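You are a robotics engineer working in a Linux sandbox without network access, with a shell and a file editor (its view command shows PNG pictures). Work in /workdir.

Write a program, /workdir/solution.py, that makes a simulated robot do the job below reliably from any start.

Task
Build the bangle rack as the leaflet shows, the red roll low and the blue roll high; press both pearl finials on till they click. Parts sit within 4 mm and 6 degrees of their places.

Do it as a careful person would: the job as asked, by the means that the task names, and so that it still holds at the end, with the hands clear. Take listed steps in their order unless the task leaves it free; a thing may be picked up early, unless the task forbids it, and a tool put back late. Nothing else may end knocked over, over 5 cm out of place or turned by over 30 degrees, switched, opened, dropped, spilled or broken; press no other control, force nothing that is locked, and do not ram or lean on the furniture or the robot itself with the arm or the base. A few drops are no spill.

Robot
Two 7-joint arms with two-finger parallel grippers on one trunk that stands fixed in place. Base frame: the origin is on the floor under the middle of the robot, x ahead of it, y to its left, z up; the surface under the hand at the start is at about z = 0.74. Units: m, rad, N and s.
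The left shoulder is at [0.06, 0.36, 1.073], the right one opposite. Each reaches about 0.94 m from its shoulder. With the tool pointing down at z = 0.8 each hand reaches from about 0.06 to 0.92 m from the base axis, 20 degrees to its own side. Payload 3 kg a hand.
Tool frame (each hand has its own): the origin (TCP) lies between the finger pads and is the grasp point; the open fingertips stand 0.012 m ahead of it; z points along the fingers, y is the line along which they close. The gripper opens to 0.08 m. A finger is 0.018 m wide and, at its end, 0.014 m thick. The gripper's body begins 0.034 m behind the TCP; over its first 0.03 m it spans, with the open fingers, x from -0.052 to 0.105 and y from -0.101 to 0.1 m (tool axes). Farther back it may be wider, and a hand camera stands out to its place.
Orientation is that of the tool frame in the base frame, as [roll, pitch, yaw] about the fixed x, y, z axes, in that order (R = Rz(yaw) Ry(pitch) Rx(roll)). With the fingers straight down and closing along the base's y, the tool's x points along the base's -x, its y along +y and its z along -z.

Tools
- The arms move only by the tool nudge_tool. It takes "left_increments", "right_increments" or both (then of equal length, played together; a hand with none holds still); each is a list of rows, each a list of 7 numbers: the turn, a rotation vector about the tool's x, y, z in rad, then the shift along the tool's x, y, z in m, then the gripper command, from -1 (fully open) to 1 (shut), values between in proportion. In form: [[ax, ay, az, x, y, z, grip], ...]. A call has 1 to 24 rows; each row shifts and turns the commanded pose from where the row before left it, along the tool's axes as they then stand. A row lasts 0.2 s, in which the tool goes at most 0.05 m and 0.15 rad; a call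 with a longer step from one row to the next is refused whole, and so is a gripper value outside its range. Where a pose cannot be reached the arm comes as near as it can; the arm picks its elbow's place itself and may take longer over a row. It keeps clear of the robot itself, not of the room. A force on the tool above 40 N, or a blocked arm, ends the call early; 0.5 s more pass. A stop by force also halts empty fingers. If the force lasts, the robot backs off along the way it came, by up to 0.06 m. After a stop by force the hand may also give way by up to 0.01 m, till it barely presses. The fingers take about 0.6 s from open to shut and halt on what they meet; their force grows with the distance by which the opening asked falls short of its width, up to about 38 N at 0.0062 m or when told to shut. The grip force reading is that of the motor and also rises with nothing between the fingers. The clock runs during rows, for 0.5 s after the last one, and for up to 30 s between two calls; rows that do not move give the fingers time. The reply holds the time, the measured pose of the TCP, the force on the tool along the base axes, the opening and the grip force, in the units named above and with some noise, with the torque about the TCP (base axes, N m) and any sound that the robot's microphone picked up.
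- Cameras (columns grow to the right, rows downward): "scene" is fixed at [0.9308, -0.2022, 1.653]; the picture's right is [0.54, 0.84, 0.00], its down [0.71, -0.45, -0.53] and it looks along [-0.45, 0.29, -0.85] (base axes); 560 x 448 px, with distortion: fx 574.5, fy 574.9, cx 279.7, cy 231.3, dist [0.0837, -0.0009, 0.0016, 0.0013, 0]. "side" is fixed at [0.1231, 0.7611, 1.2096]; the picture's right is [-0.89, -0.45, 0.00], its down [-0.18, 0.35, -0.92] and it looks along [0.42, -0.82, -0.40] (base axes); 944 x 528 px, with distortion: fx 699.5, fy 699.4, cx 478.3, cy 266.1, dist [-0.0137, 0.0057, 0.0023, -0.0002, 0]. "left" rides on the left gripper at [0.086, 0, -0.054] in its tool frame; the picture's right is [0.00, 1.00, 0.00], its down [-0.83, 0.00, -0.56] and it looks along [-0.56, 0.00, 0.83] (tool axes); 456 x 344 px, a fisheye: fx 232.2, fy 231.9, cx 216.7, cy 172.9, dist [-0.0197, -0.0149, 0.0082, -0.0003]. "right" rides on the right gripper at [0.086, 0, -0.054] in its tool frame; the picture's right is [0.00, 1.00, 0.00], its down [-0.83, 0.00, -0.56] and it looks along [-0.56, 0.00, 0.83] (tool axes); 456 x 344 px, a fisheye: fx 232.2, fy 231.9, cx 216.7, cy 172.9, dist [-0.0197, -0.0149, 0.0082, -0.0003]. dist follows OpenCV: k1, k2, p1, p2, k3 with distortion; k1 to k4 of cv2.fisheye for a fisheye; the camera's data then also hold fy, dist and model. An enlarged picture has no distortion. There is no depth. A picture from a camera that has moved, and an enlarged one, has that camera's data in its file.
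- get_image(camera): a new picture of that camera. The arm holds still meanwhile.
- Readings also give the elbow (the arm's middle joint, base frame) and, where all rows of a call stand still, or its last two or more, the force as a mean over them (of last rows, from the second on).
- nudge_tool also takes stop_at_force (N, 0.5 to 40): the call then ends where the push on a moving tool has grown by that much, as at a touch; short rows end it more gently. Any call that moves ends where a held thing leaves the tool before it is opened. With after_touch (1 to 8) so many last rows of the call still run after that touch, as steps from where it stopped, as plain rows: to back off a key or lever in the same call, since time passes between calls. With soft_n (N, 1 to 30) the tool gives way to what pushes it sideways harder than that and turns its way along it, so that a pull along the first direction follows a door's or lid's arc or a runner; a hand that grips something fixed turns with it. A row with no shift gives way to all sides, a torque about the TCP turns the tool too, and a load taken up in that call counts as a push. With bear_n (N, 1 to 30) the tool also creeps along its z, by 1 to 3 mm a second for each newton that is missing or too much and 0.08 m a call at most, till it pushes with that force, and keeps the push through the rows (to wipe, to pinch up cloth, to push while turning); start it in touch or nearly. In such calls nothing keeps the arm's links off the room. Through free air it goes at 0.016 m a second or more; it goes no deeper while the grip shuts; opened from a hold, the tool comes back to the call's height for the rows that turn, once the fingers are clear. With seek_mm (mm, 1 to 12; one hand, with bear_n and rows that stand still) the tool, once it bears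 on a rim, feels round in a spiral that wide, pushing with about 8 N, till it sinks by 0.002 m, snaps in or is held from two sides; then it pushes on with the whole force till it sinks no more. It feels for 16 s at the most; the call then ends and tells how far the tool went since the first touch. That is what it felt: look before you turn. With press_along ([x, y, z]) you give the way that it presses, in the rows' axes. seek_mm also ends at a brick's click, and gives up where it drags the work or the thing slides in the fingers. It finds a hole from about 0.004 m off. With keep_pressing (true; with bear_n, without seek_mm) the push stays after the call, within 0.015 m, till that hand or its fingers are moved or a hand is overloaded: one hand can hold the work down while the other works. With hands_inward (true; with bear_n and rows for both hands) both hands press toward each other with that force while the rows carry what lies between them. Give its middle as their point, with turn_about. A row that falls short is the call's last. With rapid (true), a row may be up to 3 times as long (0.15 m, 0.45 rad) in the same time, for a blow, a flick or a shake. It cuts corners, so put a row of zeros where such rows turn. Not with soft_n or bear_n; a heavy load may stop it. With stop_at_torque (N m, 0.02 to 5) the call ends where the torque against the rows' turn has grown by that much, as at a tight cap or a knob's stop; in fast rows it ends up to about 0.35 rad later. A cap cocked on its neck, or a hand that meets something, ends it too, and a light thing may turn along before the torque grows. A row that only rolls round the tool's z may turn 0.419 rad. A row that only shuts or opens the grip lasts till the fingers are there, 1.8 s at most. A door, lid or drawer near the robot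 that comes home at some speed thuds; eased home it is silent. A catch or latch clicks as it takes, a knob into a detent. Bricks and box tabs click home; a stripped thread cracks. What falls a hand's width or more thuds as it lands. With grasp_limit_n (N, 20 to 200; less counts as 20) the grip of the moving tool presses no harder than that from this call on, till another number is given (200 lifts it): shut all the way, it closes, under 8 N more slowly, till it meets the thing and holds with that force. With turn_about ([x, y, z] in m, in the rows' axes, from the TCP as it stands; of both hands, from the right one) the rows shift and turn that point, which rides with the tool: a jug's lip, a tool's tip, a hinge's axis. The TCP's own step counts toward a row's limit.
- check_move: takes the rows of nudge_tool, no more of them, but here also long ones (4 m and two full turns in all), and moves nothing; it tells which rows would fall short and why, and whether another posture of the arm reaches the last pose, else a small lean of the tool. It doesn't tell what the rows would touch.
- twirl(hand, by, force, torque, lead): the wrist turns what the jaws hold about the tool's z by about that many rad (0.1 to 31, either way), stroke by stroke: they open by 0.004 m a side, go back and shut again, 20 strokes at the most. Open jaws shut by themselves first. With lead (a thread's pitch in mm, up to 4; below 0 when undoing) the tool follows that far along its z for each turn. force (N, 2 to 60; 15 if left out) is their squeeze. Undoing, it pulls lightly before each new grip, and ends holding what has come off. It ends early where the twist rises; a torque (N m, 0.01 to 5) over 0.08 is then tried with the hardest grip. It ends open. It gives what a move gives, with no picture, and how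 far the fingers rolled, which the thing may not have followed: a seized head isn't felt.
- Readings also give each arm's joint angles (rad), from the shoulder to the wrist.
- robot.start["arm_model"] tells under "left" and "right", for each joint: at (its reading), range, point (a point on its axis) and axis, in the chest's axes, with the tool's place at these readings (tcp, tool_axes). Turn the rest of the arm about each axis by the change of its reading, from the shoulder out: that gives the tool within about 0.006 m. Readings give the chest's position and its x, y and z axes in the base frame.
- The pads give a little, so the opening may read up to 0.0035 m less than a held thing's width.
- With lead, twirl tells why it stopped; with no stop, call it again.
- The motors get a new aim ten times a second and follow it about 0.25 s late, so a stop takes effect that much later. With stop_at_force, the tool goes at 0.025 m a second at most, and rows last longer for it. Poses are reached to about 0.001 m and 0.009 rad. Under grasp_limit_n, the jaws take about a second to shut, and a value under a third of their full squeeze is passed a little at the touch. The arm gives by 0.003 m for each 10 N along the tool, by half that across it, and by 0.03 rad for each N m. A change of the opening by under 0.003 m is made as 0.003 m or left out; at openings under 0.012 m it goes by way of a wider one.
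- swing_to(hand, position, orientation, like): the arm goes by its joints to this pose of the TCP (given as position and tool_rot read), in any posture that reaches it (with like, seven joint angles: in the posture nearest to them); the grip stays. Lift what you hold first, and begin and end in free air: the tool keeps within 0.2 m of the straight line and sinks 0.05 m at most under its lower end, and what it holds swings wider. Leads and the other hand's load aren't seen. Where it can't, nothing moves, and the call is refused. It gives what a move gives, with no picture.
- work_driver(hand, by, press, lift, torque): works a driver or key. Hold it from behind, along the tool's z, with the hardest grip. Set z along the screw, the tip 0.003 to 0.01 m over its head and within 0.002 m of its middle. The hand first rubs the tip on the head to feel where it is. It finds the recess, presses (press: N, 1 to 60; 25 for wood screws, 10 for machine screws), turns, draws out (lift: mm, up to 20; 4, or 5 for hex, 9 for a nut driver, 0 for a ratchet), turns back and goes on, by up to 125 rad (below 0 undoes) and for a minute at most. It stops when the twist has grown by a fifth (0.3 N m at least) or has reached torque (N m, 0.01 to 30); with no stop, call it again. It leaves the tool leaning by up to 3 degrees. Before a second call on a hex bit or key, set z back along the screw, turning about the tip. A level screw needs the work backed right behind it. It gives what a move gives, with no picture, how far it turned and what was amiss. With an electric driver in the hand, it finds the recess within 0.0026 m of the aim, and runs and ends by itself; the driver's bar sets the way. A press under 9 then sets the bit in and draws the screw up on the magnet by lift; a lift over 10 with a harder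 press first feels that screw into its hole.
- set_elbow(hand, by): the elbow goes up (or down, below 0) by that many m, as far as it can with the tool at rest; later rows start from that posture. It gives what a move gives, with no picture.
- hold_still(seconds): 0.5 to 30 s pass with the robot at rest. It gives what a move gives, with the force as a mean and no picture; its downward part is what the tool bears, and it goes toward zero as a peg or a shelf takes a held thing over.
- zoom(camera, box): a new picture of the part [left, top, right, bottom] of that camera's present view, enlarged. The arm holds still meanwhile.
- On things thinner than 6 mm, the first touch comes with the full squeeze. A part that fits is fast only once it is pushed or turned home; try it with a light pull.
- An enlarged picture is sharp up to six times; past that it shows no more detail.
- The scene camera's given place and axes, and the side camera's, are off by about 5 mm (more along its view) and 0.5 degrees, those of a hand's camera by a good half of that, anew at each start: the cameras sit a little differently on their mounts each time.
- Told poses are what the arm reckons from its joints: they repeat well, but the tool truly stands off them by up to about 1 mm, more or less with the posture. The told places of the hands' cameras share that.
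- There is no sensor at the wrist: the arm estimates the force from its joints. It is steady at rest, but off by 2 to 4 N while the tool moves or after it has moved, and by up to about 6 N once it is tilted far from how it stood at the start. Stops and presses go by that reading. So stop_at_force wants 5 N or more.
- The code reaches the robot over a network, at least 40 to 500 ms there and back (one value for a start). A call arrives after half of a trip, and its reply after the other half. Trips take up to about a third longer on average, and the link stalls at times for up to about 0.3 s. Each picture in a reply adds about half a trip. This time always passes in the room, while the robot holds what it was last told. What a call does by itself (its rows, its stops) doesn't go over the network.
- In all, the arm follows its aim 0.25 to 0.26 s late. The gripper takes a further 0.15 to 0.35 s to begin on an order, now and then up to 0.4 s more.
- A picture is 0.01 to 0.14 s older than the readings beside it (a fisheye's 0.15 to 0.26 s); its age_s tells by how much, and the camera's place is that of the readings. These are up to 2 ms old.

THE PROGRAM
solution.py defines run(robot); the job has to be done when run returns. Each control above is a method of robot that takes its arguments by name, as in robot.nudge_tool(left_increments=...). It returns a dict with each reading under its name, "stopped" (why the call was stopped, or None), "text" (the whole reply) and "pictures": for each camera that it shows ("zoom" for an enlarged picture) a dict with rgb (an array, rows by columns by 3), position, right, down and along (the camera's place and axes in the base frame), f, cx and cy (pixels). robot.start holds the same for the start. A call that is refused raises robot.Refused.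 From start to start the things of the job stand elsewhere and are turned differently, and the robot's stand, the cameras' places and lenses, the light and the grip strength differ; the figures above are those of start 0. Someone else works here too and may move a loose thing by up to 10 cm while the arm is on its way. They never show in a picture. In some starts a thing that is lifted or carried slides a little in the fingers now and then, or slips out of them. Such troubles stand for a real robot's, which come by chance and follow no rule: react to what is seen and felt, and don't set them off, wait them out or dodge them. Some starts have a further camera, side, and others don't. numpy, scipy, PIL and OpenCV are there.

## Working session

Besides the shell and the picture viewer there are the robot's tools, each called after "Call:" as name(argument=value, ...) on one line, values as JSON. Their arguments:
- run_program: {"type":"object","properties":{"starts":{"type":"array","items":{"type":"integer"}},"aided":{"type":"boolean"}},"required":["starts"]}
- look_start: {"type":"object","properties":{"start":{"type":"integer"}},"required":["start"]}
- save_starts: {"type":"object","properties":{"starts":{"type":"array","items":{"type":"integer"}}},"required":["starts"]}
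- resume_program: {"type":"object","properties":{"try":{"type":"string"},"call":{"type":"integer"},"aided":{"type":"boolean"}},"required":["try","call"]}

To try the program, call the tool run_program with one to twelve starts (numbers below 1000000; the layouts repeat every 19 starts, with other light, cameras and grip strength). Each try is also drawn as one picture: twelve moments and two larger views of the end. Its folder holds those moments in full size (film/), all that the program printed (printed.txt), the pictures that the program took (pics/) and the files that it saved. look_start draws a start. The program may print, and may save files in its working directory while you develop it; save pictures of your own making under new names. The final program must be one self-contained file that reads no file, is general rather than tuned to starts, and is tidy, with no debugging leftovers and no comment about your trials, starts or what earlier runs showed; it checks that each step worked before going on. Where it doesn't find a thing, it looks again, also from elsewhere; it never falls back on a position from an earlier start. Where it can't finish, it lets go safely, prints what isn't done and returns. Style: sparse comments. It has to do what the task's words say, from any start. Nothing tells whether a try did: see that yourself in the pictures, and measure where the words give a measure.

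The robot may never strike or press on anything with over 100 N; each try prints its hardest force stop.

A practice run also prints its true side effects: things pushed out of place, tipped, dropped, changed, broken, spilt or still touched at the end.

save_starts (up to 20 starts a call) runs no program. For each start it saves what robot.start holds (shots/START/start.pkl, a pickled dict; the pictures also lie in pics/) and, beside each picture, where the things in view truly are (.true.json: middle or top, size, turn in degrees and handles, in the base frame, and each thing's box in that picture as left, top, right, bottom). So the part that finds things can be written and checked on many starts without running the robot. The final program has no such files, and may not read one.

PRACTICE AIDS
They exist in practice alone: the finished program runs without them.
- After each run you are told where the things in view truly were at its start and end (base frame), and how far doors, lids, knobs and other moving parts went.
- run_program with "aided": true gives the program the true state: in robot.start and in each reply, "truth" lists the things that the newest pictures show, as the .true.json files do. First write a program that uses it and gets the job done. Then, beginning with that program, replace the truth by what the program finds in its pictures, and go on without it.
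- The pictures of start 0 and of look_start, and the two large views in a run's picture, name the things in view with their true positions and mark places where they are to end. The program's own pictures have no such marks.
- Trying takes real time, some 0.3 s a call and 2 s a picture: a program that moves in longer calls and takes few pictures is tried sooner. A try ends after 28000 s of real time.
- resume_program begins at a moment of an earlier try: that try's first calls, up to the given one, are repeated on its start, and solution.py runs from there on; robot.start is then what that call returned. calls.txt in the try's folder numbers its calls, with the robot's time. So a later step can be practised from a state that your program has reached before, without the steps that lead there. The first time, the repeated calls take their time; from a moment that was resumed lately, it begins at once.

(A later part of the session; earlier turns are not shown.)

View /workdir/dev/ends037.png

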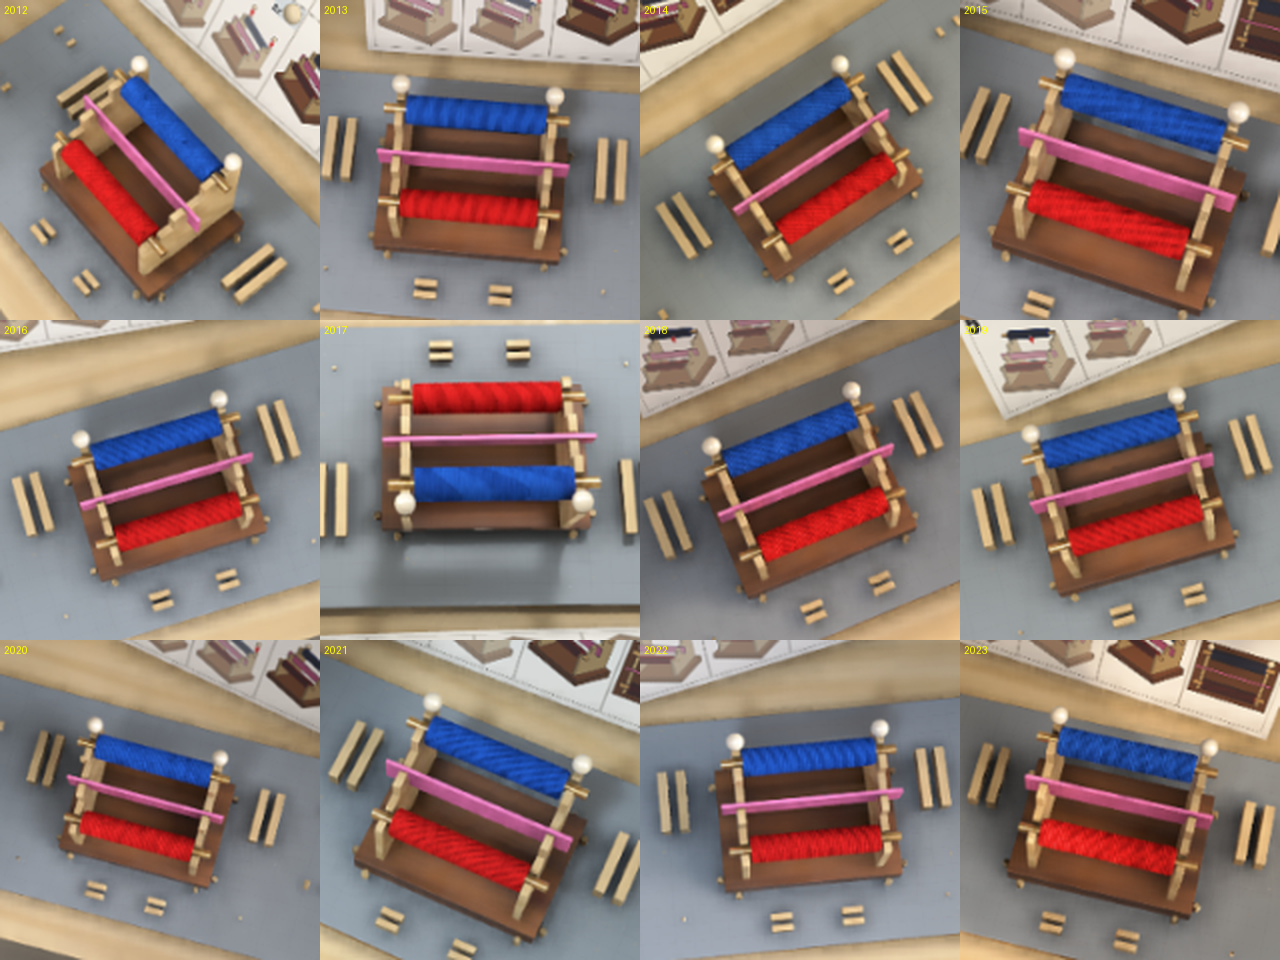

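Call:
run_program(starts=[2013,2017,2018,2019], aided=true)

```text
start 2013: the program ran to its end; ended at 807 s after 544 calls; force stops 0; side effects: none; picture: runs/038_start2013/film.png
truly, at the start (base frame, m): rack end middle [0.533, 0.19, 0.822], turned -90.0 degrees; rack end middle [0.523, -0.11, 0.822], turned 90.0 degrees; tie rail middle [0.378, 0.04, 0.766], turned -90.0 degrees; bangle roll middle [0.421, 0.317, 0.767], turned -5.0 degrees; bangle roll middle [0.382, -0.181, 0.767], turned 115.0 degrees; pearl finial middle [0.653, 0.193, 0.748], turned 116.0 degrees; pearl finial middle [0.424, 0.226, 0.76], turned 80.0 degrees; bangle rack leaflet middle [0.759, -0.032, 0.873], turned -89.0 degrees; rack plinth middle [0.488, 0.04, 0.763], turned -90.0 degrees; grey work board middle [0.488, 0.04, 0.755], turned -90.0 degrees
truly, at the end (base frame, m): rack end middle [0.493, 0.115, 0.827], turned -90.0 degrees; rack end middle [0.493, -0.035, 0.826], turned -90.0 degrees; tie rail middle [0.489, 0.04, 0.855], turned -90.0 degrees; bangle roll middle [0.446, 0.04, 0.839], turned -90.0 degrees; bangle roll middle [0.531, 0.041, 0.879], turned 90.0 degrees; pearl finial middle [0.548, -0.035, 0.897], turned 69.0 degrees; pearl finial middle [0.548, 0.115, 0.897], turned 47.0 degrees
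trouble: the finial is not seen where it lay | trouble: the finial is not seen where it lay | the rack is built

start 2017: the program ran to its end; ended at 635 s after 412 calls; force stops 0; side effects: none; picture: runs/038_start2017/film.png
truly, at the start (base frame, m): rack end middle [0.583, 0.09, 0.822], turned -90.0 degrees; rack end middle [0.573, -0.21, 0.822], turned 90.0 degrees; tie rail middle [0.428, -0.06, 0.766], turned -90.0 degrees; bangle roll middle [0.443, 0.2, 0.767], turned -123.0 degrees; bangle roll middle [0.558, -0.295, 0.77], turned 0.0 degrees; pearl finial middle [0.421, 0.07, 0.76], turned -61.0 degrees; pearl finial middle [0.542, -0.338, 0.76], turned -60.0 degrees; rack plinth middle [0.538, -0.06, 0.763], turned -90.0 degrees; grey work board middle [0.538, -0.06, 0.755], turned -90.0 degrees; bangle rack leaflet middle [0.796, -0.072, 0.873], turned -89.0 degrees
truly, at the end (base frame, m): rack end middle [0.543, 0.015, 0.826], turned -90.0 degrees; rack end middle [0.544, -0.135, 0.826], turned -90.0 degrees; tie rail middle [0.538, -0.06, 0.855], turned -90.0 degrees; bangle roll middle [0.497, -0.06, 0.839], turned -90.0 degrees; bangle roll middle [0.58, -0.058, 0.879], turned 90.0 degrees; pearl finial middle [0.598, 0.015, 0.897], turned -37.0 degrees; pearl finial middle [0.599, -0.135, 0.897], turned -60.0 degrees
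the rack is built

start 2018: the program ran to its end; ended at 611 s after 396 calls; force stops 0; side effects: none; picture: runs/038_start2018/film.png
truly, at the start (base frame, m): rack end middle [0.483, 0.19, 0.822], turned -90.0 degrees; rack end middle [0.473, -0.11, 0.822], turned 90.0 degrees; tie rail middle [0.328, 0.04, 0.766], turned -90.0 degrees; bangle roll middle [0.533, 0.44, 0.755], turned 169.0 degrees; bangle roll middle [0.474, -0.246, 0.766], turned 70.0 degrees; pearl finial middle [0.324, 0.259, 0.76], turned 107.0 degrees; pearl finial middle [0.344, -0.083, 0.76], turned 69.0 degrees; rack plinth middle [0.438, 0.04, 0.763], turned -90.0 degrees; grey work board middle [0.438, 0.04, 0.755], turned -90.0 degrees; bangle rack leaflet middle [0.718, -0.032, 0.873], turned -87.0 degrees
truly, at the end (base frame, m): rack end middle [0.443, 0.115, 0.826], turned -90.0 degrees; rack end middle [0.444, -0.035, 0.826], turned -90.0 degrees; tie rail middle [0.439, 0.04, 0.855], turned -90.0 degrees; bangle roll middle [0.397, 0.04, 0.839], turned 90.0 degrees; bangle roll middle [0.481, 0.04, 0.879], turned 90.0 degrees; pearl finial middle [0.498, 0.115, 0.897], turned 106.0 degrees; pearl finial middle [0.499, -0.034, 0.897], turned 114.0 degrees
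the rack is built

start 2019: the program ran to its end; ended at 905 s after 493 calls; force stops 0; side effects: none; picture: runs/038_start2019/film.png
truly, at the start (base frame, m): rack end middle [0.533, 0.14, 0.822], turned -90.0 degrees; rack end middle [0.523, -0.16, 0.822], turned 90.0 degrees; tie rail middle [0.378, -0.01, 0.766], turned -90.0 degrees; bangle roll middle [0.508, 0.225, 0.77], turned 0.0 degrees; bangle roll middle [0.479, -0.303, 0.765], turned -104.0 degrees; pearl finial middle [0.489, 0.171, 0.76], turned -12.0 degrees; pearl finial middle [0.602, -0.062, 0.76], turned -116.0 degrees; rack plinth middle [0.488, -0.01, 0.763], turned -90.0 degrees; grey work board middle [0.488, -0.01, 0.755], turned -90.0 degrees; bangle rack leaflet middle [0.779, -0.084, 0.873], turned -80.0 degrees
truly, at the end (base frame, m): rack end middle [0.493, 0.065, 0.827], turned -90.0 degrees; rack end middle [0.493, -0.085, 0.826], turned -90.0 degrees; tie rail middle [0.488, -0.01, 0.855], turned -90.0 degrees; bangle roll middle [0.446, -0.01, 0.839], turned -90.0 degrees; bangle roll middle [0.53, -0.01, 0.879], turned -90.0 degrees; pearl finial middle [0.548, -0.085, 0.897], turned 20.0 degrees; pearl finial middle [0.548, 0.064, 0.897], turned -107.0 degrees
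trouble: the finial is not seen where it lay | trouble: the left hand was stopped: stopped in row 7 (left hand): the  | the rack is built
```

```bash
cd /workdir; cp dev/final_037.py solution.py; for s in 2013 2019; do echo == $s; grep -B7 -A9 -E ">> trouble" runs/038_start$s/notes.txt | cut -c1-230; done
```

```text
== 2013
#303 t444 touch True tool [ 43.1   1.  126.2] F [ 0.6 -1.4  2.7]
#305 t445 check_hold blue roll L65 sh 0.90 est [ 42.6   0.8 126.7] err [ 0.6 -0.2 -0.3] yaw 90.0 tilt 11 tool [ 42.7   0.6 126.4] F [ 0.  -0.5  3.4] w 0.0274 grip [-0.2  0.1 -0.3]
#315 t459 study True blue roll L67 sh 0.98 est [ 42.3   0.9 127.9] err [ 0.3 -0.1  0.9] yaw 90.0 tilt 11 off 1.4
#315 t459 build blue roll done True
      hole n2 tilt 68 dark 0.000 h 8.4 miss 0.0
#325 t474 study_finial True finial L69 sh 0.12 est [-64.2 185.6   8.4] err [-0.2 -0.4  0.4] yaw 80.0 tilt 0 hole 0.0
#325 take finial left c0.55 hand [-64.2 185.6  13.3  -2.4   0.    0. ] w0.034 to [60. 75.] t0
>> trouble: the finial is not seen where it lay
#332 t488 recover 
#336 follow_board L71 sh 0.96 moved [0. 0. 0.] [0. 0. 0.]
#339 t497 study_finial False finial L72 sh 0.00 est [-64.2 185.6   8.4] err [ 29.8 -72.4   0.4] yaw 46.0 tilt 0 hole 0.0
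      hole n2 tilt 66 dark 0.000 h 8.6 miss 0.4
#350 t512 study_finial True finial L75 sh 0.08 est [-94.5 258.    8.6] err [-0.5  0.   0.6] yaw 46.0 tilt 0 hole 0.0
#350 t512 spot True finial L75 sh 0.08 est [-94.5 258.    8.6] err [-0.5  0.   0.6] yaw 46.0 tilt 0
#350 take finial left c0.66 hand [-94.5 258.   13.3  -2.6   0.   -0. ] w0.034 to [60. 75.] t0
#354 t518 confirm finial L76 sh 0.06 est [-94.  259.1   8.6] err [-0.   1.1  0.6] yaw 46.0 tilt 0
#356 t522 touch False tool [-94.  259.1  13. ] F [-2.4  2.3  0.9]
--
#399 t583 bring [ 50. 390.  -3.] [-1850. -1850.  -619.]
#401 t584 check_hold finial L85 sh 0.16 est [ 50.6 389.8   6.8] err [-0.4 -0.2  0.8] yaw 114.0 tilt 143 tool [ 48.6 391.1  13.9] F [-1.6  1.4  2.4] w 0.0166 grip [-0.6 -0.   7.5]
#403 t587 touch True tool [ 48.9 391.4   4.3] F [-1.9  0.9  2.3]
#410 follow_board L86 sh 0.96 moved [0. 0. 0.] [0. 0. 0.]
      hole n2 tilt 147 dark 4.000 h 10.3 miss 0.1
#419 t610 study_finial True finial L88 sh 0.33 est [ 50.3 389.3  -1.7] err [-0.7 -0.7  2.3] yaw 114.0 tilt 143 hole 143.0
#419 take finial left c6.65 hand [ 50.4 392.6   6.1  -1.6  -0.   -0.4] w0.034 to [ 50. 390.] t78
>> trouble: the finial is not seen where it lay
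#426 t624 recover 
#430 follow_board L90 sh 0.96 moved [0. 0. 0.] [0. 0. 0.]
      hole n2 tilt 149 dark 4.000 h 10.4 miss 0.2
#439 t644 study_finial True finial L92 sh 0.29 est [ 50.4 389.3  -1.6] err [-0.6 -0.7  2.4] yaw 114.0 tilt 143 hole 143.0
#439 take finial left c6.96 hand [ 51.3 395.1   4.9   1.4  -0.    0.7] w0.034 to [ 50. 390.] t78
#443 t650 confirm finial L93 sh 0.23 est [ 50.1 390.8  -1.6] err [-0.9  0.8  2.4] yaw 114.0 tilt 143
#445 t654 touch False tool [ 51.8 396.4   4.8] F [-1.9  1.7  1.7]
#449 t658 check_hold finial L94 sh 0.31 est [ 50.9 390.8  26.3] err [-0.1  0.8 -1.7] yaw 120.0 tilt 144 tool [ 51.8 396.3  34.9] F [0.2 1.7 3.4] w 0.0166 grip [-1.7  0.  10.1]
#451 t665 bring [ 50. 390.  -3.] [ 1054. -1054.  1301.]
== 2019
      hole n2 tilt 71 dark 0.000 h 7.3 miss 0.5
#83 t155 study_finial True finial L20 sh 0.35 est [  1.4 180.7   7.3] err [ 0.4 -0.3 -0.7] yaw -12.0 tilt 0 hole 0.0
#83 t155 spot True finial L20 sh 0.35 est [  1.4 180.7   7.3] err [ 0.4 -0.3 -0.7] yaw -12.0 tilt 0
      hole n2 tilt 67 dark 0.000 h 8.8 miss 0.1
      hole n3 tilt 67 dark 0.000 h 8.1 miss 0.5
#96 t184 study_finial True finial L23 sh 0.21 est [114.1 -51.8   8.1] err [0.1 0.2 0.1] yaw -116.0 tilt 0 hole 0.0
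#96 take finial right c0.89 hand [114.1 -51.8  13.3   0.3   0.    0. ] w0.034 to [ -95. -225.] t0
>> trouble: the finial is not seen where it lay
#104 t200 recover 
#108 follow_board L25 sh 0.95 moved [ 0. -0.  0.] [-0.  0. -0.]
#111 t214 study_finial False finial L26 sh 0.19 est [114.1 -51.8   8.1] err [ 8.1 56.2  0.1] yaw -119.0 tilt 0 hole 0.0
      hole n2 tilt 69 dark 0.000 h 8.3 miss 0.1
#122 t232 study_finial True finial L29 sh 0.25 est [ 105.5 -107.6    8.3] err [-0.5  0.4  0.3] yaw -119.0 tilt 0 hole 0.0
#122 t232 spot True finial L29 sh 0.25 est [ 105.5 -107.6    8.3] err [-0.5  0.4  0.3] yaw -119.0 tilt 0
#122 take finial left c2.02 hand [ 107.8 -104.9   16.6   -2.3   -0.    -0.4] w0.024 to [-30. 350.] t0
#129 t248 confirm finial L30 sh 0.15 est [ 106.3 -107.4    8.3] err [0.3 0.6 0.3] yaw -119.0 tilt 0
#132 t259 touch False tool [ 109.1 -104.8   16.8] F [0.8 2.4 0. ]
--
      hole n2 tilt 67 dark 0.000 h 8.4 miss 0.5
#388 t723 study_finial True finial L82 sh 0.17 est [-30.2 349.8  -3.6] err [-0.2 -0.2  0.4] yaw -115.0 tilt 0 hole 0.0
#388 take finial left c0.67 hand [-30.2 349.8   1.3  -2.6   0.   -0. ] w0.034 to [60. 75.] t0
#394 t738 confirm finial L83 sh 0.15 est [-29.5 350.6  -3.6] err [0.5 0.6 0.4] yaw -115.0 tilt 0
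#396 t743 touch False tool [-29.2 350.9   0.9] F [0.1 2.7 1.9]
#400 t747 check_hold finial L84 sh 0.26 est [-30.8 349.7  24.6] err [-0.8 -0.3 -0.4] yaw -115.0 tilt 0 tool [-29.5 350.4  30.3] F [ 0.9  0.7 -1.3] w 0.0167 grip [-1.4 -0.1  5.7]
   #401 nudge_tool ['heard: thud', 'stopped in row 7 (left hand): the held thing left the tool; the commanded pose is now the measured one']
>> trouble: the left hand was stopped: stopped in row 7 (left hand): the held thing left the tool; the commanded pose is now the measured one
#403 t753 recover 
#407 follow_board L85 sh 0.93 moved [ 0. -0.  0.] [-0.  0. -0.]
#414 t772 study_finial False finial L87 sh 0.15 est [-270.   212.3   -4. ] err [-271.    31.3  -12. ] yaw -12.0 tilt 0 hole 0.0
      hole n2 tilt 68 dark 0.000 h 8.4 miss 0.3
#424 t789 study_finial True finial L89 sh 0.27 est [-24.4 333.   -3.6] err [ 0.6 -1.   0.4] yaw -107.0 tilt 0 hole 0.0
#424 t789 spot True finial L89 sh 0.27 est [-24.4 333.   -3.6] err [ 0.6 -1.   0.4] yaw -107.0 tilt 0
#424 take finial left c0.67 hand [-24.4 333.    1.3   0.3   0.    0. ] w0.034 to [60. 75.] t0
#428 t796 confirm finial L90 sh 0.12 est [-25.1 333.7  -3.6] err [-0.1 -0.3  0.4] yaw -107.0 tilt 0
#430 t801 touch False tool [-24.6 333.9   1.7] F [1.3 1.6 0.1]
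```

```bash
cd /workdir/dev; sed -n '/^class Finial/,$p' s4_parts.py; sed -n '/^def find_ball/,/^def find_hole/p' s2b_find.py; cat lib.py
```

```text
class Finial(Part):
    """It stands on its flat, or lies still with its hole at one of a few tilts."""
    shape, thickness, play = PEARL, 2 * PEARL_R, 12 * MM
    entry, slack, sunk = 8 * MM, 5 * MM, 4 * MM
    view_elevations, view_distance = [(1.5, 1.3, 1.1), (0.8, 0.62, 1.0)], 0.22
    steady_tilts = np.radians([0, 78, 120, 143, 180])
    pinch = 14 * MM  # jaws told to shut would shoot a slipping ball away

    def __init__(self):
        super().__init__('finial')
        self.goals, self.sweeps = [], []
        self.hunch = np.zeros(3)

    @property
    def tilt(self):
        return np.arccos(np.clip(self.pose[2, 2], -1, 1))

    def eludes(self):
        return sum(norm(hand[:3, 3] - self.middle) < 0.015 for hand in self.failed_grasps) > 1

    def lay(self, middle, hole=(0, 0, -1)):
        """The hole is darkest toward its top, so it seems to face a little higher than it does."""
        tilt = self.steady_tilts[np.abs(self.steady_tilts + 0.1 - np.arccos(-hole[2])).argmin()]
        self.pose = placed(*middle, np.arctan2(hole[1], hole[0])) @ pose(r=(0, -tilt, 0))

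    def view_cost(self, ray):
        return 2.5 * ray @ self.hunch

    def follow(self, view, blockers, reach):
        middle = find_ball(view, self.middle, reach + 4 * MM, blockers)
        if middle is None:
            return False
        eye = view.place
        shift = eye + (middle - eye) * (self.middle[2] - eye[2]) / (middle[2] - eye[2]) - self.middle
        self.pose = pose(shift) @ self.pose
        return norm(shift) < 3 * MM

    def in_hand(self, view, tool, blockers):
        about, sigma = frame(tool[:3, :3].T, self.middle), [0.003, 0.0004, 0.004, 1e-6, 1e-6, 1e-6]
        fits = [fit_group([view], [(PEARL, self.pose)], about, sigma, 1.5 * MM, blockers, (0, 0, z * MM, 0, 0, 0))
                for z in (0, 2.5, -2.5, 5, -5, 7.5)]
        fit = max(fits, key=lambda f: f.share - 20 * norm(f.x[:3]))
        if fit.share > 0.5:
            self.pose = fit.motion @ self.pose
        return fit.share > 0.5

    def off(self, goals):
        return min([norm(T[:3, 3] - self.middle) for T in goals], default=np.inf)

    def grasps(self):
        if self.tilt > 0.3:
            way = np.arctan2(-self.pose[1, 2], -self.pose[0, 2]) if self.tilt < 3.1 else YAWS
            return (self.grasps_at(np.append(way, way + PI), np.radians([0, -12, 12, -23, 23, 33, 42]), 0.5)
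                    + [(cost + 1, T, w) for cost, T, w in self.grasps_at(YAWS, (0, 0.25, -0.25), 2)])
        return self.grasps_at(YAWS, (0, 0.17, -0.17, 0.35, -0.35), 2)

    def grasps_at(self, yaws, leans, lean_cost):
        height, out = min(self.middle[2] - surface_at(self.middle), PEARL_R), []
        for lean in leans:
            depth = min(TIP - (height - 1.3 * MM - 8 * MM * abs(np.sin(lean))) / np.cos(lean), 9 * MM)
            out += [(lean_cost * abs(lean) + 150 * abs(x) + 40 * (0.034 - opening),
                     hand_pose(self.middle, yaw, (0, lean)) @ pose((x, 0, -d)), opening)
                    for d in {depth, 8.5 * MM if self.tilt > 0.3 else depth}
                    for yaw in yaws for x in (0, 0.003, -0.003) for opening in (0.034, 0.025)]
        return out

    def resting_places(self, on_rack):
        """Near enough to upright to drop on its flat or, where there is room to turn it further, at a steady tilt."""
        table = [(x, s * y) for s in (1, -1) for x, y in ((-0.03, 0.35), (0.05, 0.39))]
        board = [(x, s * y) for s in (1, -1) for x, y in ((-0.06, 0.19), (-0.095, 0.225), (0.02, 0.235))]
        upright = [(4 * tilt ** 2, tilt) for tilt in np.radians([0, 11, 21] if self.tilt > 0.3 else [0])]
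        steady = [(3 + 2 * tilt, tilt) for tilt in self.steady_tilts[1:] if tilt < self.tilt + 0.3]
        return [(cost, placed(x, y, surface_at((x, y)) + min(PEARL_R, PEARL_FLAT + 4.2 * MM * tilt), yaw)
                 @ pose(r=(0, -tilt, 0)))
                for spots, tilts, yaws in ((table + board, upright, YAWS[::2]), (table, steady, (PI / 2, -PI / 2)))
                for x, y in spots for cost, tilt in tilts for yaw in yaws]
def find_ball(view, near, reach, blockers):
    """The middle of a finial within reach of a point, or None."""
    ray = unit(near - view.place)
    u = unit(np.cross(ray, [0.61, 0.79, 0.03]))
    v = np.cross(ray, u)
    step = 0.4 * MM
    grid = np.arange(-reach - 11 * MM, reach + 11 * MM, step)
    q = view.project(near + grid[:, None, None] * u + grid[None, :, None] * v)
    patch = cv2.GaussianBlur(np.log(view.sample(q) + 15), (0, 0), 1.0)
    slope = (np.gradient(patch, axis=0) + 1j * np.gradient(patch, axis=1)) * view.inside(q)[..., None]
    size = np.sqrt((np.abs(slope) ** 2).mean(2)) + 0.008
    k = np.arange(-27, 28) * step
    at = k[:, None] + 1j * k[None]
    ring = np.exp(-0.5 * ((np.abs(at) - PEARL_R) / (0.4 * MM)) ** 2)
    score = fftconvolve((slope ** 2).mean(2) / size ** 2, ring * np.exp(-2j * np.angle(at)), 'valid').real / ring.sum()
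    sharp = score - cv2.GaussianBlur(score, (0, 0), 4.0)
    peaks = np.argwhere(sharp == cv2.dilate(sharp, np.ones((5, 5))))
    best = (1.0, None)
    for i, j in sorted(peaks, key=lambda peak: -sharp[tuple(peak)])[:4]:
        guess = frame([u, v, ray], near + grid[i + 27] * u + grid[j + 27] * v)
        fit = fit_part([view], PEARL, guess, [0.002, 0.002, 0.008, 1e-6, 1e-6, 1e-6], 0.8 * MM, blockers)
        in_range = abs(norm(fit.pose[:3, 3] - view.place) / norm(near - view.place) - 1) < 0.1
        if fit.share > 0.6 and fit.count > 15 and in_range and fit.share + score[i, j] > best[0]:
            best = fit.share + score[i, j], fit.pose[:3, 3]
    return best[1]


def meeting(sightings):
    """The point nearest to the rays of (view, middle) sightings, and how far they pass from it."""
    A, b = np.zeros((3, 3)), np.zeros(3)
    for view, middle in sightings:
        ray = unit(middle - view.place)
        weight = (np.eye(3) - 0.995 * np.outer(ray, ray)) / norm(middle - view.place) ** 2
        A, b = A + weight, b + weight @ middle
    p = np.linalg.solve(A, b)
    return p, max(norm(np.cross(p - middle, unit(middle - view.place))) for view, middle in sightings)


def find_hole(sightings, blockers):
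import pickle,json,time,glob,sys
for _f in ['/workdir/dev/'+n+'.py' for n in 's1_geom s2_see s2b_find s3_arm s4_parts s5_job'.split()]: exec(compile(open(_f).read(),_f,'exec'))
np.set_printoptions(suppress=True,linewidth=200)
def fmt(T): return '%s %s' % (np.round(T[:3, 3] * 1e3, 1), np.round(turn_of(T) * 1e3))
def log_of(run): return pickle.load(open(glob.glob(f'/workdir/runs/{run}*/log.pkl')[0],'rb'))
def view_of(l,eye=None):
    if eye is None:
        eye=Eye(l['cam'],None); eye.board=l['board']; eye.mount=l['mount']
    v=View(eye,l['picture'],Boxes(*l['hands']),l.get('told'))
    return v
def sheet(ims,cols,name='/workdir/dev/v.png',size=None):
    ims=[np.clip(i,0,255).astype(np.uint8) for i in ims]
    if size: ims=[cv2.resize(i,(int(i.shape[1]*size/i.shape[0]),size),interpolation=cv2.INTER_AREA) for i in ims]
    h=max(i.shape[0] for i in ims); w=max(i.shape[1] for i in ims)
    ims=[np.pad(i,((0,h-i.shape[0]),(0,w-i.shape[1]),(0,0))) for i in ims]
    while len(ims)%cols: ims.append(ims[0]*0)
    cv2.imwrite(name,np.vstack([np.hstack(ims[i:i+cols]) for i in range(0,len(ims),cols)])[:,:,::-1])
def draw(v,items,up=1):
    im=cv2.resize(v.rgb.astype(np.uint8),None,fx=up,fy=up,interpolation=cv2.INTER_CUBIC)
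    for sh,T in items:
        eye=apply(inv(T),v.place); P=sh.outline(eye)[0]; P=P[sh.visible(eye)]
        for q in v.project(apply(T,P)):
            if abs(q).max()<3000: cv2.circle(im,tuple(np.round(((q+0.5)*up-0.5)*16).astype(int)),16,(0,255,0),-1,cv2.LINE_AA,4)
    return im
class FakeRobot:
    def __init__(s,n): s.start=pickle.load(open(f'/workdir/shots/{n}/start.pkl','rb'))
def truth_of(n): return json.load(open(glob.glob(f'/workdir/shots/{n}/**/*scene.true.json',recursive=True)[0]))
def load(run,s): return pickle.load(open(f'/workdir/runs/{run}_start{s}/log.pkl','rb'))
```

```bash
cd /workdir; cmp solution.py dev/final_037.py && echo same
```

```text
same
```

Call:
run_program(starts=[40005,40006,40007,40008,40009,40010,40011,40012,40013,40014,40015,40016])

```text
start 40005: the program ran to its end; ended at 675 s after 402 calls; force stops 0; side effects: none; picture: runs/039_start40005/film.png
truly, at the start (base frame, m): rack end middle [0.633, 0.09, 0.822], turned -90.0 degrees; rack end middle [0.623, -0.21, 0.822], turned 90.0 degrees; tie rail middle [0.478, -0.06, 0.766], turned -90.0 degrees; bangle roll middle [0.596, 0.193, 0.767], turned 137.0 degrees; bangle roll middle [0.519, -0.309, 0.767], turned -25.0 degrees; pearl finial middle [0.449, 0.133, 0.76], turned 142.0 degrees; pearl finial middle [0.463, -0.182, 0.76], turned 50.0 degrees; rack plinth middle [0.588, -0.06, 0.763], turned -90.0 degrees; grey work board middle [0.588, -0.06, 0.755], turned -90.0 degrees
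truly, at the end (base frame, m): rack end middle [0.593, 0.015, 0.827], turned -90.0 degrees; rack end middle [0.593, -0.135, 0.826], turned -90.0 degrees; tie rail middle [0.588, -0.06, 0.855], turned -90.0 degrees; bangle roll middle [0.546, -0.06, 0.839], turned 90.0 degrees; bangle roll middle [0.63, -0.059, 0.879], turned -90.0 degrees; pearl finial middle [0.648, 0.014, 0.897], turned 138.0 degrees; pearl finial middle [0.648, -0.135, 0.897], turned 53.0 degrees
the rack is built

start 40006: the program ran to its end; ended at 901 s after 506 calls; force stops 0; side effects: none; picture: runs/039_start40006/film.png
truly, at the start (base frame, m): rack end middle [0.533, 0.14, 0.822], turned -90.0 degrees; rack end middle [0.523, -0.16, 0.822], turned 90.0 degrees; tie rail middle [0.378, -0.01, 0.766], turned -90.0 degrees; bangle roll middle [0.555, 0.172, 0.767], turned 0.0 degrees; bangle roll middle [0.607, -0.019, 0.767], turned 87.0 degrees; pearl finial middle [0.491, 0.296, 0.748], turned 59.0 degrees; pearl finial middle [0.431, -0.184, 0.76], turned -152.0 degrees; rack plinth middle [0.488, -0.01, 0.763], turned -90.0 degrees; grey work board middle [0.488, -0.01, 0.755], turned -90.0 degrees; bangle rack leaflet middle [0.801, 0.027, 0.873], turned -84.0 degrees
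truly, at the end (base frame, m): rack end middle [0.494, 0.065, 0.826], turned -90.0 degrees; rack end middle [0.494, -0.085, 0.826], turned -90.0 degrees; tie rail middle [0.489, -0.01, 0.855], turned -90.0 degrees; bangle roll middle [0.446, -0.011, 0.839], turned -90.0 degrees; bangle roll middle [0.53, -0.01, 0.879], turned 90.0 degrees; pearl finial middle [0.549, 0.065, 0.897], turned 22.0 degrees; pearl finial middle [0.549, -0.085, 0.897], turned -123.0 degrees
the rack is built

start 40007: the program ran to its end; ended at 848 s after 538 calls; force stops 0; side effects: none; picture: runs/039_start40007/film.png
truly, at the start (base frame, m): rack end middle [0.483, 0.19, 0.822], turned -90.0 degrees; rack end middle [0.473, -0.11, 0.822], turned 90.0 degrees; tie rail middle [0.328, 0.04, 0.766], turned -90.0 degrees; bangle roll middle [0.476, 0.242, 0.767], turned -175.0 degrees; bangle roll middle [0.485, -0.149, 0.767], turned 169.0 degrees; pearl finial middle [0.541, 0.077, 0.76], turned 31.0 degrees; pearl finial middle [0.244, -0.124, 0.748], turned 98.0 degrees; bangle rack leaflet middle [0.714, -0.011, 0.873], turned -84.0 degrees; rack plinth middle [0.438, 0.04, 0.763], turned -90.0 degrees; grey work board middle [0.438, 0.04, 0.755], turned -90.0 degrees
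truly, at the end (base frame, m): rack end middle [0.443, 0.115, 0.827], turned -90.0 degrees; rack end middle [0.443, -0.035, 0.826], turned -90.0 degrees; tie rail middle [0.439, 0.04, 0.855], turned -90.0 degrees; bangle roll middle [0.397, 0.042, 0.839], turned 90.0 degrees; bangle roll middle [0.481, 0.038, 0.879], turned 90.0 degrees; pearl finial middle [0.498, 0.115, 0.897], turned 31.0 degrees; pearl finial middle [0.498, -0.035, 0.897], turned -157.0 degrees
trouble: the finial is not seen where it lay
the rack is built

start 40008: the program ran to its end; ended at 666 s after 433 calls; force stops 0; side effects: none; picture: runs/039_start40008/film.png
truly, at the start (base frame, m): rack end middle [0.633, 0.09, 0.822], turned -90.0 degrees; rack end middle [0.623, -0.21, 0.822], turned 90.0 degrees; tie rail middle [0.478, -0.06, 0.766], turned -90.0 degrees; bangle roll middle [0.573, 0.136, 0.767], turned 167.0 degrees; bangle roll middle [0.532, -0.26, 0.767], turned -169.0 degrees; pearl finial middle [0.706, -0.032, 0.76], turned 39.0 degrees; pearl finial middle [0.655, -0.337, 0.76], turned 154.0 degrees; rack plinth middle [0.588, -0.06, 0.763], turned -90.0 degrees; grey work board middle [0.588, -0.06, 0.755], turned -90.0 degrees
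truly, at the end (base frame, m): rack end middle [0.593, 0.016, 0.827], turned -90.0 degrees; rack end middle [0.594, -0.135, 0.826], turned -90.0 degrees; tie rail middle [0.589, -0.06, 0.855], turned -90.0 degrees; bangle roll middle [0.546, -0.061, 0.839], turned 90.0 degrees; bangle roll middle [0.63, -0.06, 0.879], turned -90.0 degrees; pearl finial middle [0.648, 0.016, 0.897], turned 52.0 degrees; pearl finial middle [0.649, -0.135, 0.897], turned 168.0 degrees
trouble: the finial is not seen where it lay
the rack is built

start 40009: the program ran to its end; ended at 700 s after 445 calls; force stops 0; side effects: none; picture: runs/039_start40009/film.png
truly, at the start (base frame, m): rack end middle [0.583, 0.09, 0.822], turned -90.0 degrees; rack end middle [0.573, -0.21, 0.822], turned 90.0 degrees; tie rail middle [0.428, -0.06, 0.766], turned -90.0 degrees; bangle roll middle [0.436, 0.142, 0.767], turned -177.0 degrees; bangle roll middle [0.528, -0.354, 0.765], turned 82.0 degrees; pearl finial middle [0.403, 0.004, 0.76], turned 177.0 degrees; pearl finial middle [0.422, -0.18, 0.76], turned -72.0 degrees; rack plinth middle [0.538, -0.06, 0.763], turned -90.0 degrees; grey work board middle [0.538, -0.06, 0.755], turned -90.0 degrees; bangle rack leaflet middle [0.855, -0.056, 0.873], turned -106.0 degrees
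truly, at the end (base frame, m): rack end middle [0.543, 0.014, 0.827], turned -90.0 degrees; rack end middle [0.543, -0.135, 0.826], turned -90.0 degrees; tie rail middle [0.538, -0.06, 0.855], turned -90.0 degrees; bangle roll middle [0.496, -0.061, 0.839], turned -90.0 degrees; bangle roll middle [0.58, -0.061, 0.879], turned 90.0 degrees; pearl finial middle [0.598, 0.014, 0.897], turned -172.0 degrees; pearl finial middle [0.598, -0.135, 0.897], turned -44.0 degrees
trouble: the finial is not seen where it lay
the rack is built

start 40010: the program ran to its end; ended at 787 s after 512 calls; force stops 0; side effects: none; picture: runs/039_start40010/film.png
truly, at the start (base frame, m): rack end middle [0.683, 0.09, 0.822], turned -90.0 degrees; rack end middle [0.673, -0.21, 0.822], turned 90.0 degrees; tie rail middle [0.528, -0.06, 0.766], turned -90.0 degrees; bangle roll middle [0.59, 0.145, 0.767], turned -12.0 degrees; bangle roll middle [0.572, -0.333, 0.767], turned 87.0 degrees; pearl finial middle [0.72, 0.261, 0.748], turned 47.0 degrees; pearl finial middle [0.748, -0.161, 0.76], turned 60.0 degrees; rack plinth middle [0.638, -0.06, 0.763], turned -90.0 degrees; grey work board middle [0.638, -0.06, 0.755], turned -90.0 degrees
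truly, at the end (base frame, m): rack end middle [0.643, 0.015, 0.826], turned -90.0 degrees; rack end middle [0.643, -0.135, 0.826], turned -90.0 degrees; tie rail middle [0.639, -0.06, 0.855], turned -90.0 degrees; bangle roll middle [0.597, -0.06, 0.839], turned -90.0 degrees; bangle roll middle [0.681, -0.06, 0.879], turned 90.0 degrees; pearl finial middle [0.698, 0.015, 0.897], turned -42.0 degrees; pearl finial middle [0.698, -0.134, 0.897], turned 60.0 degrees
trouble: the finial is not seen where it lay
the rack is built

start 40011: the program ran to its end; ended at 1030 s after 690 calls; force stops 0; side effects: none; picture: runs/039_start40011/film.png
truly, at the start (base frame, m): rack end middle [0.583, 0.19, 0.822], turned -90.0 degrees; rack end middle [0.573, -0.11, 0.822], turned 90.0 degrees; tie rail middle [0.428, 0.04, 0.766], turned -90.0 degrees; bangle roll middle [0.568, 0.267, 0.771], turned -169.0 degrees; bangle roll middle [0.466, -0.229, 0.767], turned 160.0 degrees; pearl finial middle [0.546, 0.331, 0.748], turned -104.0 degrees; pearl finial middle [0.605, 0.164, 0.76], turned -94.0 degrees; rack plinth middle [0.538, 0.04, 0.763], turned -90.0 degrees; grey work board middle [0.538, 0.04, 0.755], turned -90.0 degrees; bangle rack leaflet middle [0.84, 0.095, 0.873], turned -93.0 degrees
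truly, at the end (base frame, m): rack end middle [0.543, 0.115, 0.826], turned -90.0 degrees; rack end middle [0.543, -0.035, 0.826], turned -90.0 degrees; tie rail middle [0.538, 0.041, 0.855], turned -90.0 degrees; bangle roll middle [0.496, 0.042, 0.839], turned 90.0 degrees; bangle roll middle [0.58, 0.039, 0.879], turned 90.0 degrees; pearl finial middle [0.598, -0.035, 0.897], turned -84.0 degrees; pearl finial middle [0.598, 0.115, 0.897], turned -163.0 degrees
trouble: the left hand does not reach its aim
trouble: the left hand was stopped: stopped in row 11 (left hand): the held thing left the tool; the commanded pose is now the measured one
trouble: the finial is not seen where it lay
the rack is built

start 40012: the program ran to its end; ended at 793 s after 512 calls; force stops 0; side effects: none; picture: runs/039_start40012/film.png
truly, at the start (base frame, m): rack end middle [0.683, 0.19, 0.822], turned -90.0 degrees; rack end middle [0.673, -0.11, 0.822], turned 90.0 degrees; tie rail middle [0.528, 0.04, 0.766], turned -90.0 degrees; bangle roll middle [0.711, 0.314, 0.767], turned 155.0 degrees; bangle roll middle [0.639, -0.354, 0.755], turned 155.0 degrees; pearl finial middle [0.787, 0.128, 0.749], turned -157.0 degrees; pearl finial middle [0.76, 0.007, 0.76], turned 151.0 degrees; rack plinth middle [0.638, 0.04, 0.763], turned -90.0 degrees; grey work board middle [0.638, 0.04, 0.755], turned -90.0 degrees
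truly, at the end (base frame, m): rack end middle [0.643, 0.115, 0.826], turned -90.0 degrees; rack end middle [0.643, -0.035, 0.827], turned -90.0 degrees; tie rail middle [0.638, 0.041, 0.855], turned -90.0 degrees; bangle roll middle [0.596, 0.04, 0.839], turned 90.0 degrees; bangle roll middle [0.68, 0.039, 0.879], turned 90.0 degrees; pearl finial middle [0.698, 0.115, 0.897], turned -161.0 degrees; pearl finial middle [0.698, -0.035, 0.897], turned 146.0 degrees
the rack is built

start 40013: the program ran to its end; ended at 512 s after 323 calls; force stops 0; side effects: none; picture: runs/039_start40013/film.png
truly, at the start (base frame, m): rack end middle [0.533, 0.19, 0.822], turned -90.0 degrees; rack end middle [0.523, -0.11, 0.822], turned 90.0 degrees; tie rail middle [0.378, 0.04, 0.766], turned -90.0 degrees; bangle roll middle [0.421, 0.317, 0.767], turned -5.0 degrees; bangle roll middle [0.382, -0.181, 0.767], turned 115.0 degrees; pearl finial middle [0.653, 0.193, 0.748], turned 116.0 degrees; pearl finial middle [0.424, 0.226, 0.76], turned 80.0 degrees; bangle rack leaflet middle [0.759, -0.032, 0.873], turned -89.0 degrees; rack plinth middle [0.488, 0.04, 0.763], turned -90.0 degrees; grey work board middle [0.488, 0.04, 0.755], turned -90.0 degrees
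truly, at the end (base frame, m): rack end middle [0.493, 0.115, 0.826], turned -90.0 degrees; rack end middle [0.493, -0.035, 0.826], turned -90.0 degrees; tie rail middle [0.395, 0.033, 0.762], turned -90.0 degrees; bangle roll middle [0.421, 0.317, 0.767], turned -5.0 degrees; bangle roll middle [0.382, -0.181, 0.767], turned 115.0 degrees; pearl finial middle [0.653, 0.193, 0.748], turned 116.0 degrees; pearl finial middle [0.424, 0.226, 0.76], turned 80.0 degrees
trouble: the right hand was stopped: stopped in row 7 (right hand): the held thing left the tool; the commanded pose is now the measured one
trouble: there is no room to take the tie rail
trouble: there is no room to take the tie rail
trouble: there is no room to take the tie rail
trouble: there is no room to take the tie rail
trouble: there is no room to take the tie rail
stopped: gave up after 6 tries
not done: tie rail, red roll, blue roll, finial, finial

start 40014: the program ran to its end; ended at 780 s after 507 calls; force stops 0; side effects: none; picture: runs/039_start40014/film.png
truly, at the start (base frame, m): rack end middle [0.583, 0.19, 0.822], turned -90.0 degrees; rack end middle [0.573, -0.11, 0.822], turned 90.0 degrees; tie rail middle [0.428, 0.04, 0.766], turned -90.0 degrees; bangle roll middle [0.508, 0.275, 0.771], turned -15.0 degrees; bangle roll middle [0.541, -0.255, 0.765], turned -95.0 degrees; pearl finial middle [0.387, 0.033, 0.748], turned 174.0 degrees; pearl finial middle [0.403, -0.006, 0.76], turned -99.0 degrees; bangle rack leaflet middle [0.843, 0.131, 0.873], turned -89.0 degrees; rack plinth middle [0.538, 0.04, 0.763], turned -90.0 degrees; grey work board middle [0.538, 0.04, 0.755], turned -90.0 degrees
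truly, at the end (base frame, m): rack end middle [0.543, 0.115, 0.826], turned -89.0 degrees; rack end middle [0.543, -0.035, 0.826], turned -90.0 degrees; tie rail middle [0.539, 0.041, 0.855], turned -90.0 degrees; bangle roll middle [0.496, 0.04, 0.839], turned -90.0 degrees; bangle roll middle [0.581, 0.041, 0.879], turned -90.0 degrees; pearl finial middle [0.598, 0.116, 0.897], turned -120.0 degrees; pearl finial middle [0.598, -0.035, 0.897], turned -143.0 degrees
trouble: the right hand was stopped: stopped in row 4 (right hand): the held thing left the tool; the commanded pose is now the measured one
the rack is built

start 40015: the program ran to its end; ended at 789 s after 461 calls; force stops 0; side effects: none; picture: runs/039_start40015/film.png
truly, at the start (base frame, m): rack end middle [0.583, 0.19, 0.822], turned -90.0 degrees; rack end middle [0.573, -0.11, 0.822], turned 90.0 degrees; tie rail middle [0.428, 0.04, 0.766], turned -90.0 degrees; bangle roll middle [0.523, 0.307, 0.767], turned 7.0 degrees; bangle roll middle [0.528, -0.17, 0.767], turned -13.0 degrees; pearl finial middle [0.664, 0.236, 0.76], turned -129.0 degrees; pearl finial middle [0.36, 0.125, 0.749], turned 56.0 degrees; rack plinth middle [0.538, 0.04, 0.763], turned -90.0 degrees; grey work board middle [0.538, 0.04, 0.755], turned -90.0 degrees; bangle rack leaflet middle [0.804, 0.103, 0.873], turned -88.0 degrees
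truly, at the end (base frame, m): rack end middle [0.543, 0.115, 0.826], turned -90.0 degrees; rack end middle [0.544, -0.035, 0.826], turned -90.0 degrees; tie rail middle [0.539, 0.041, 0.855], turned -90.0 degrees; bangle roll middle [0.497, 0.04, 0.839], turned -90.0 degrees; bangle roll middle [0.58, 0.04, 0.879], turned -90.0 degrees; pearl finial middle [0.598, 0.115, 0.897], turned -129.0 degrees; pearl finial middle [0.599, -0.034, 0.897], turned -20.0 degrees
the rack is built

start 40016: the program ran to its end; ended at 989 s after 605 calls; force stops 0; side effects: none; picture: runs/039_start40016/film.png
truly, at the start (base frame, m): rack end middle [0.533, 0.14, 0.822], turned -90.0 degrees; rack end middle [0.523, -0.16, 0.822], turned 90.0 degrees; tie rail middle [0.378, -0.01, 0.766], turned -90.0 degrees; bangle roll middle [0.553, 0.396, 0.755], turned -16.0 degrees; bangle roll middle [0.377, -0.235, 0.767], turned 56.0 degrees; pearl finial middle [0.323, 0.052, 0.748], turned -142.0 degrees; pearl finial middle [0.513, -0.304, 0.748], turned 60.0 degrees; bangle rack leaflet middle [0.801, -0.042, 0.873], turned -97.0 degrees; rack plinth middle [0.488, -0.01, 0.763], turned -90.0 degrees; grey work board middle [0.488, -0.01, 0.755], turned -90.0 degrees
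truly, at the end (base frame, m): rack end middle [0.493, 0.065, 0.826], turned -90.0 degrees; rack end middle [0.493, -0.084, 0.827], turned -90.0 degrees; tie rail middle [0.489, -0.009, 0.855], turned -90.0 degrees; bangle roll middle [0.447, -0.009, 0.839], turned -90.0 degrees; bangle roll middle [0.531, -0.011, 0.879], turned 90.0 degrees; pearl finial middle [0.548, 0.065, 0.897], turned 143.0 degrees; pearl finial middle [0.548, -0.084, 0.897], turned -98.0 degrees
the rack is built
```

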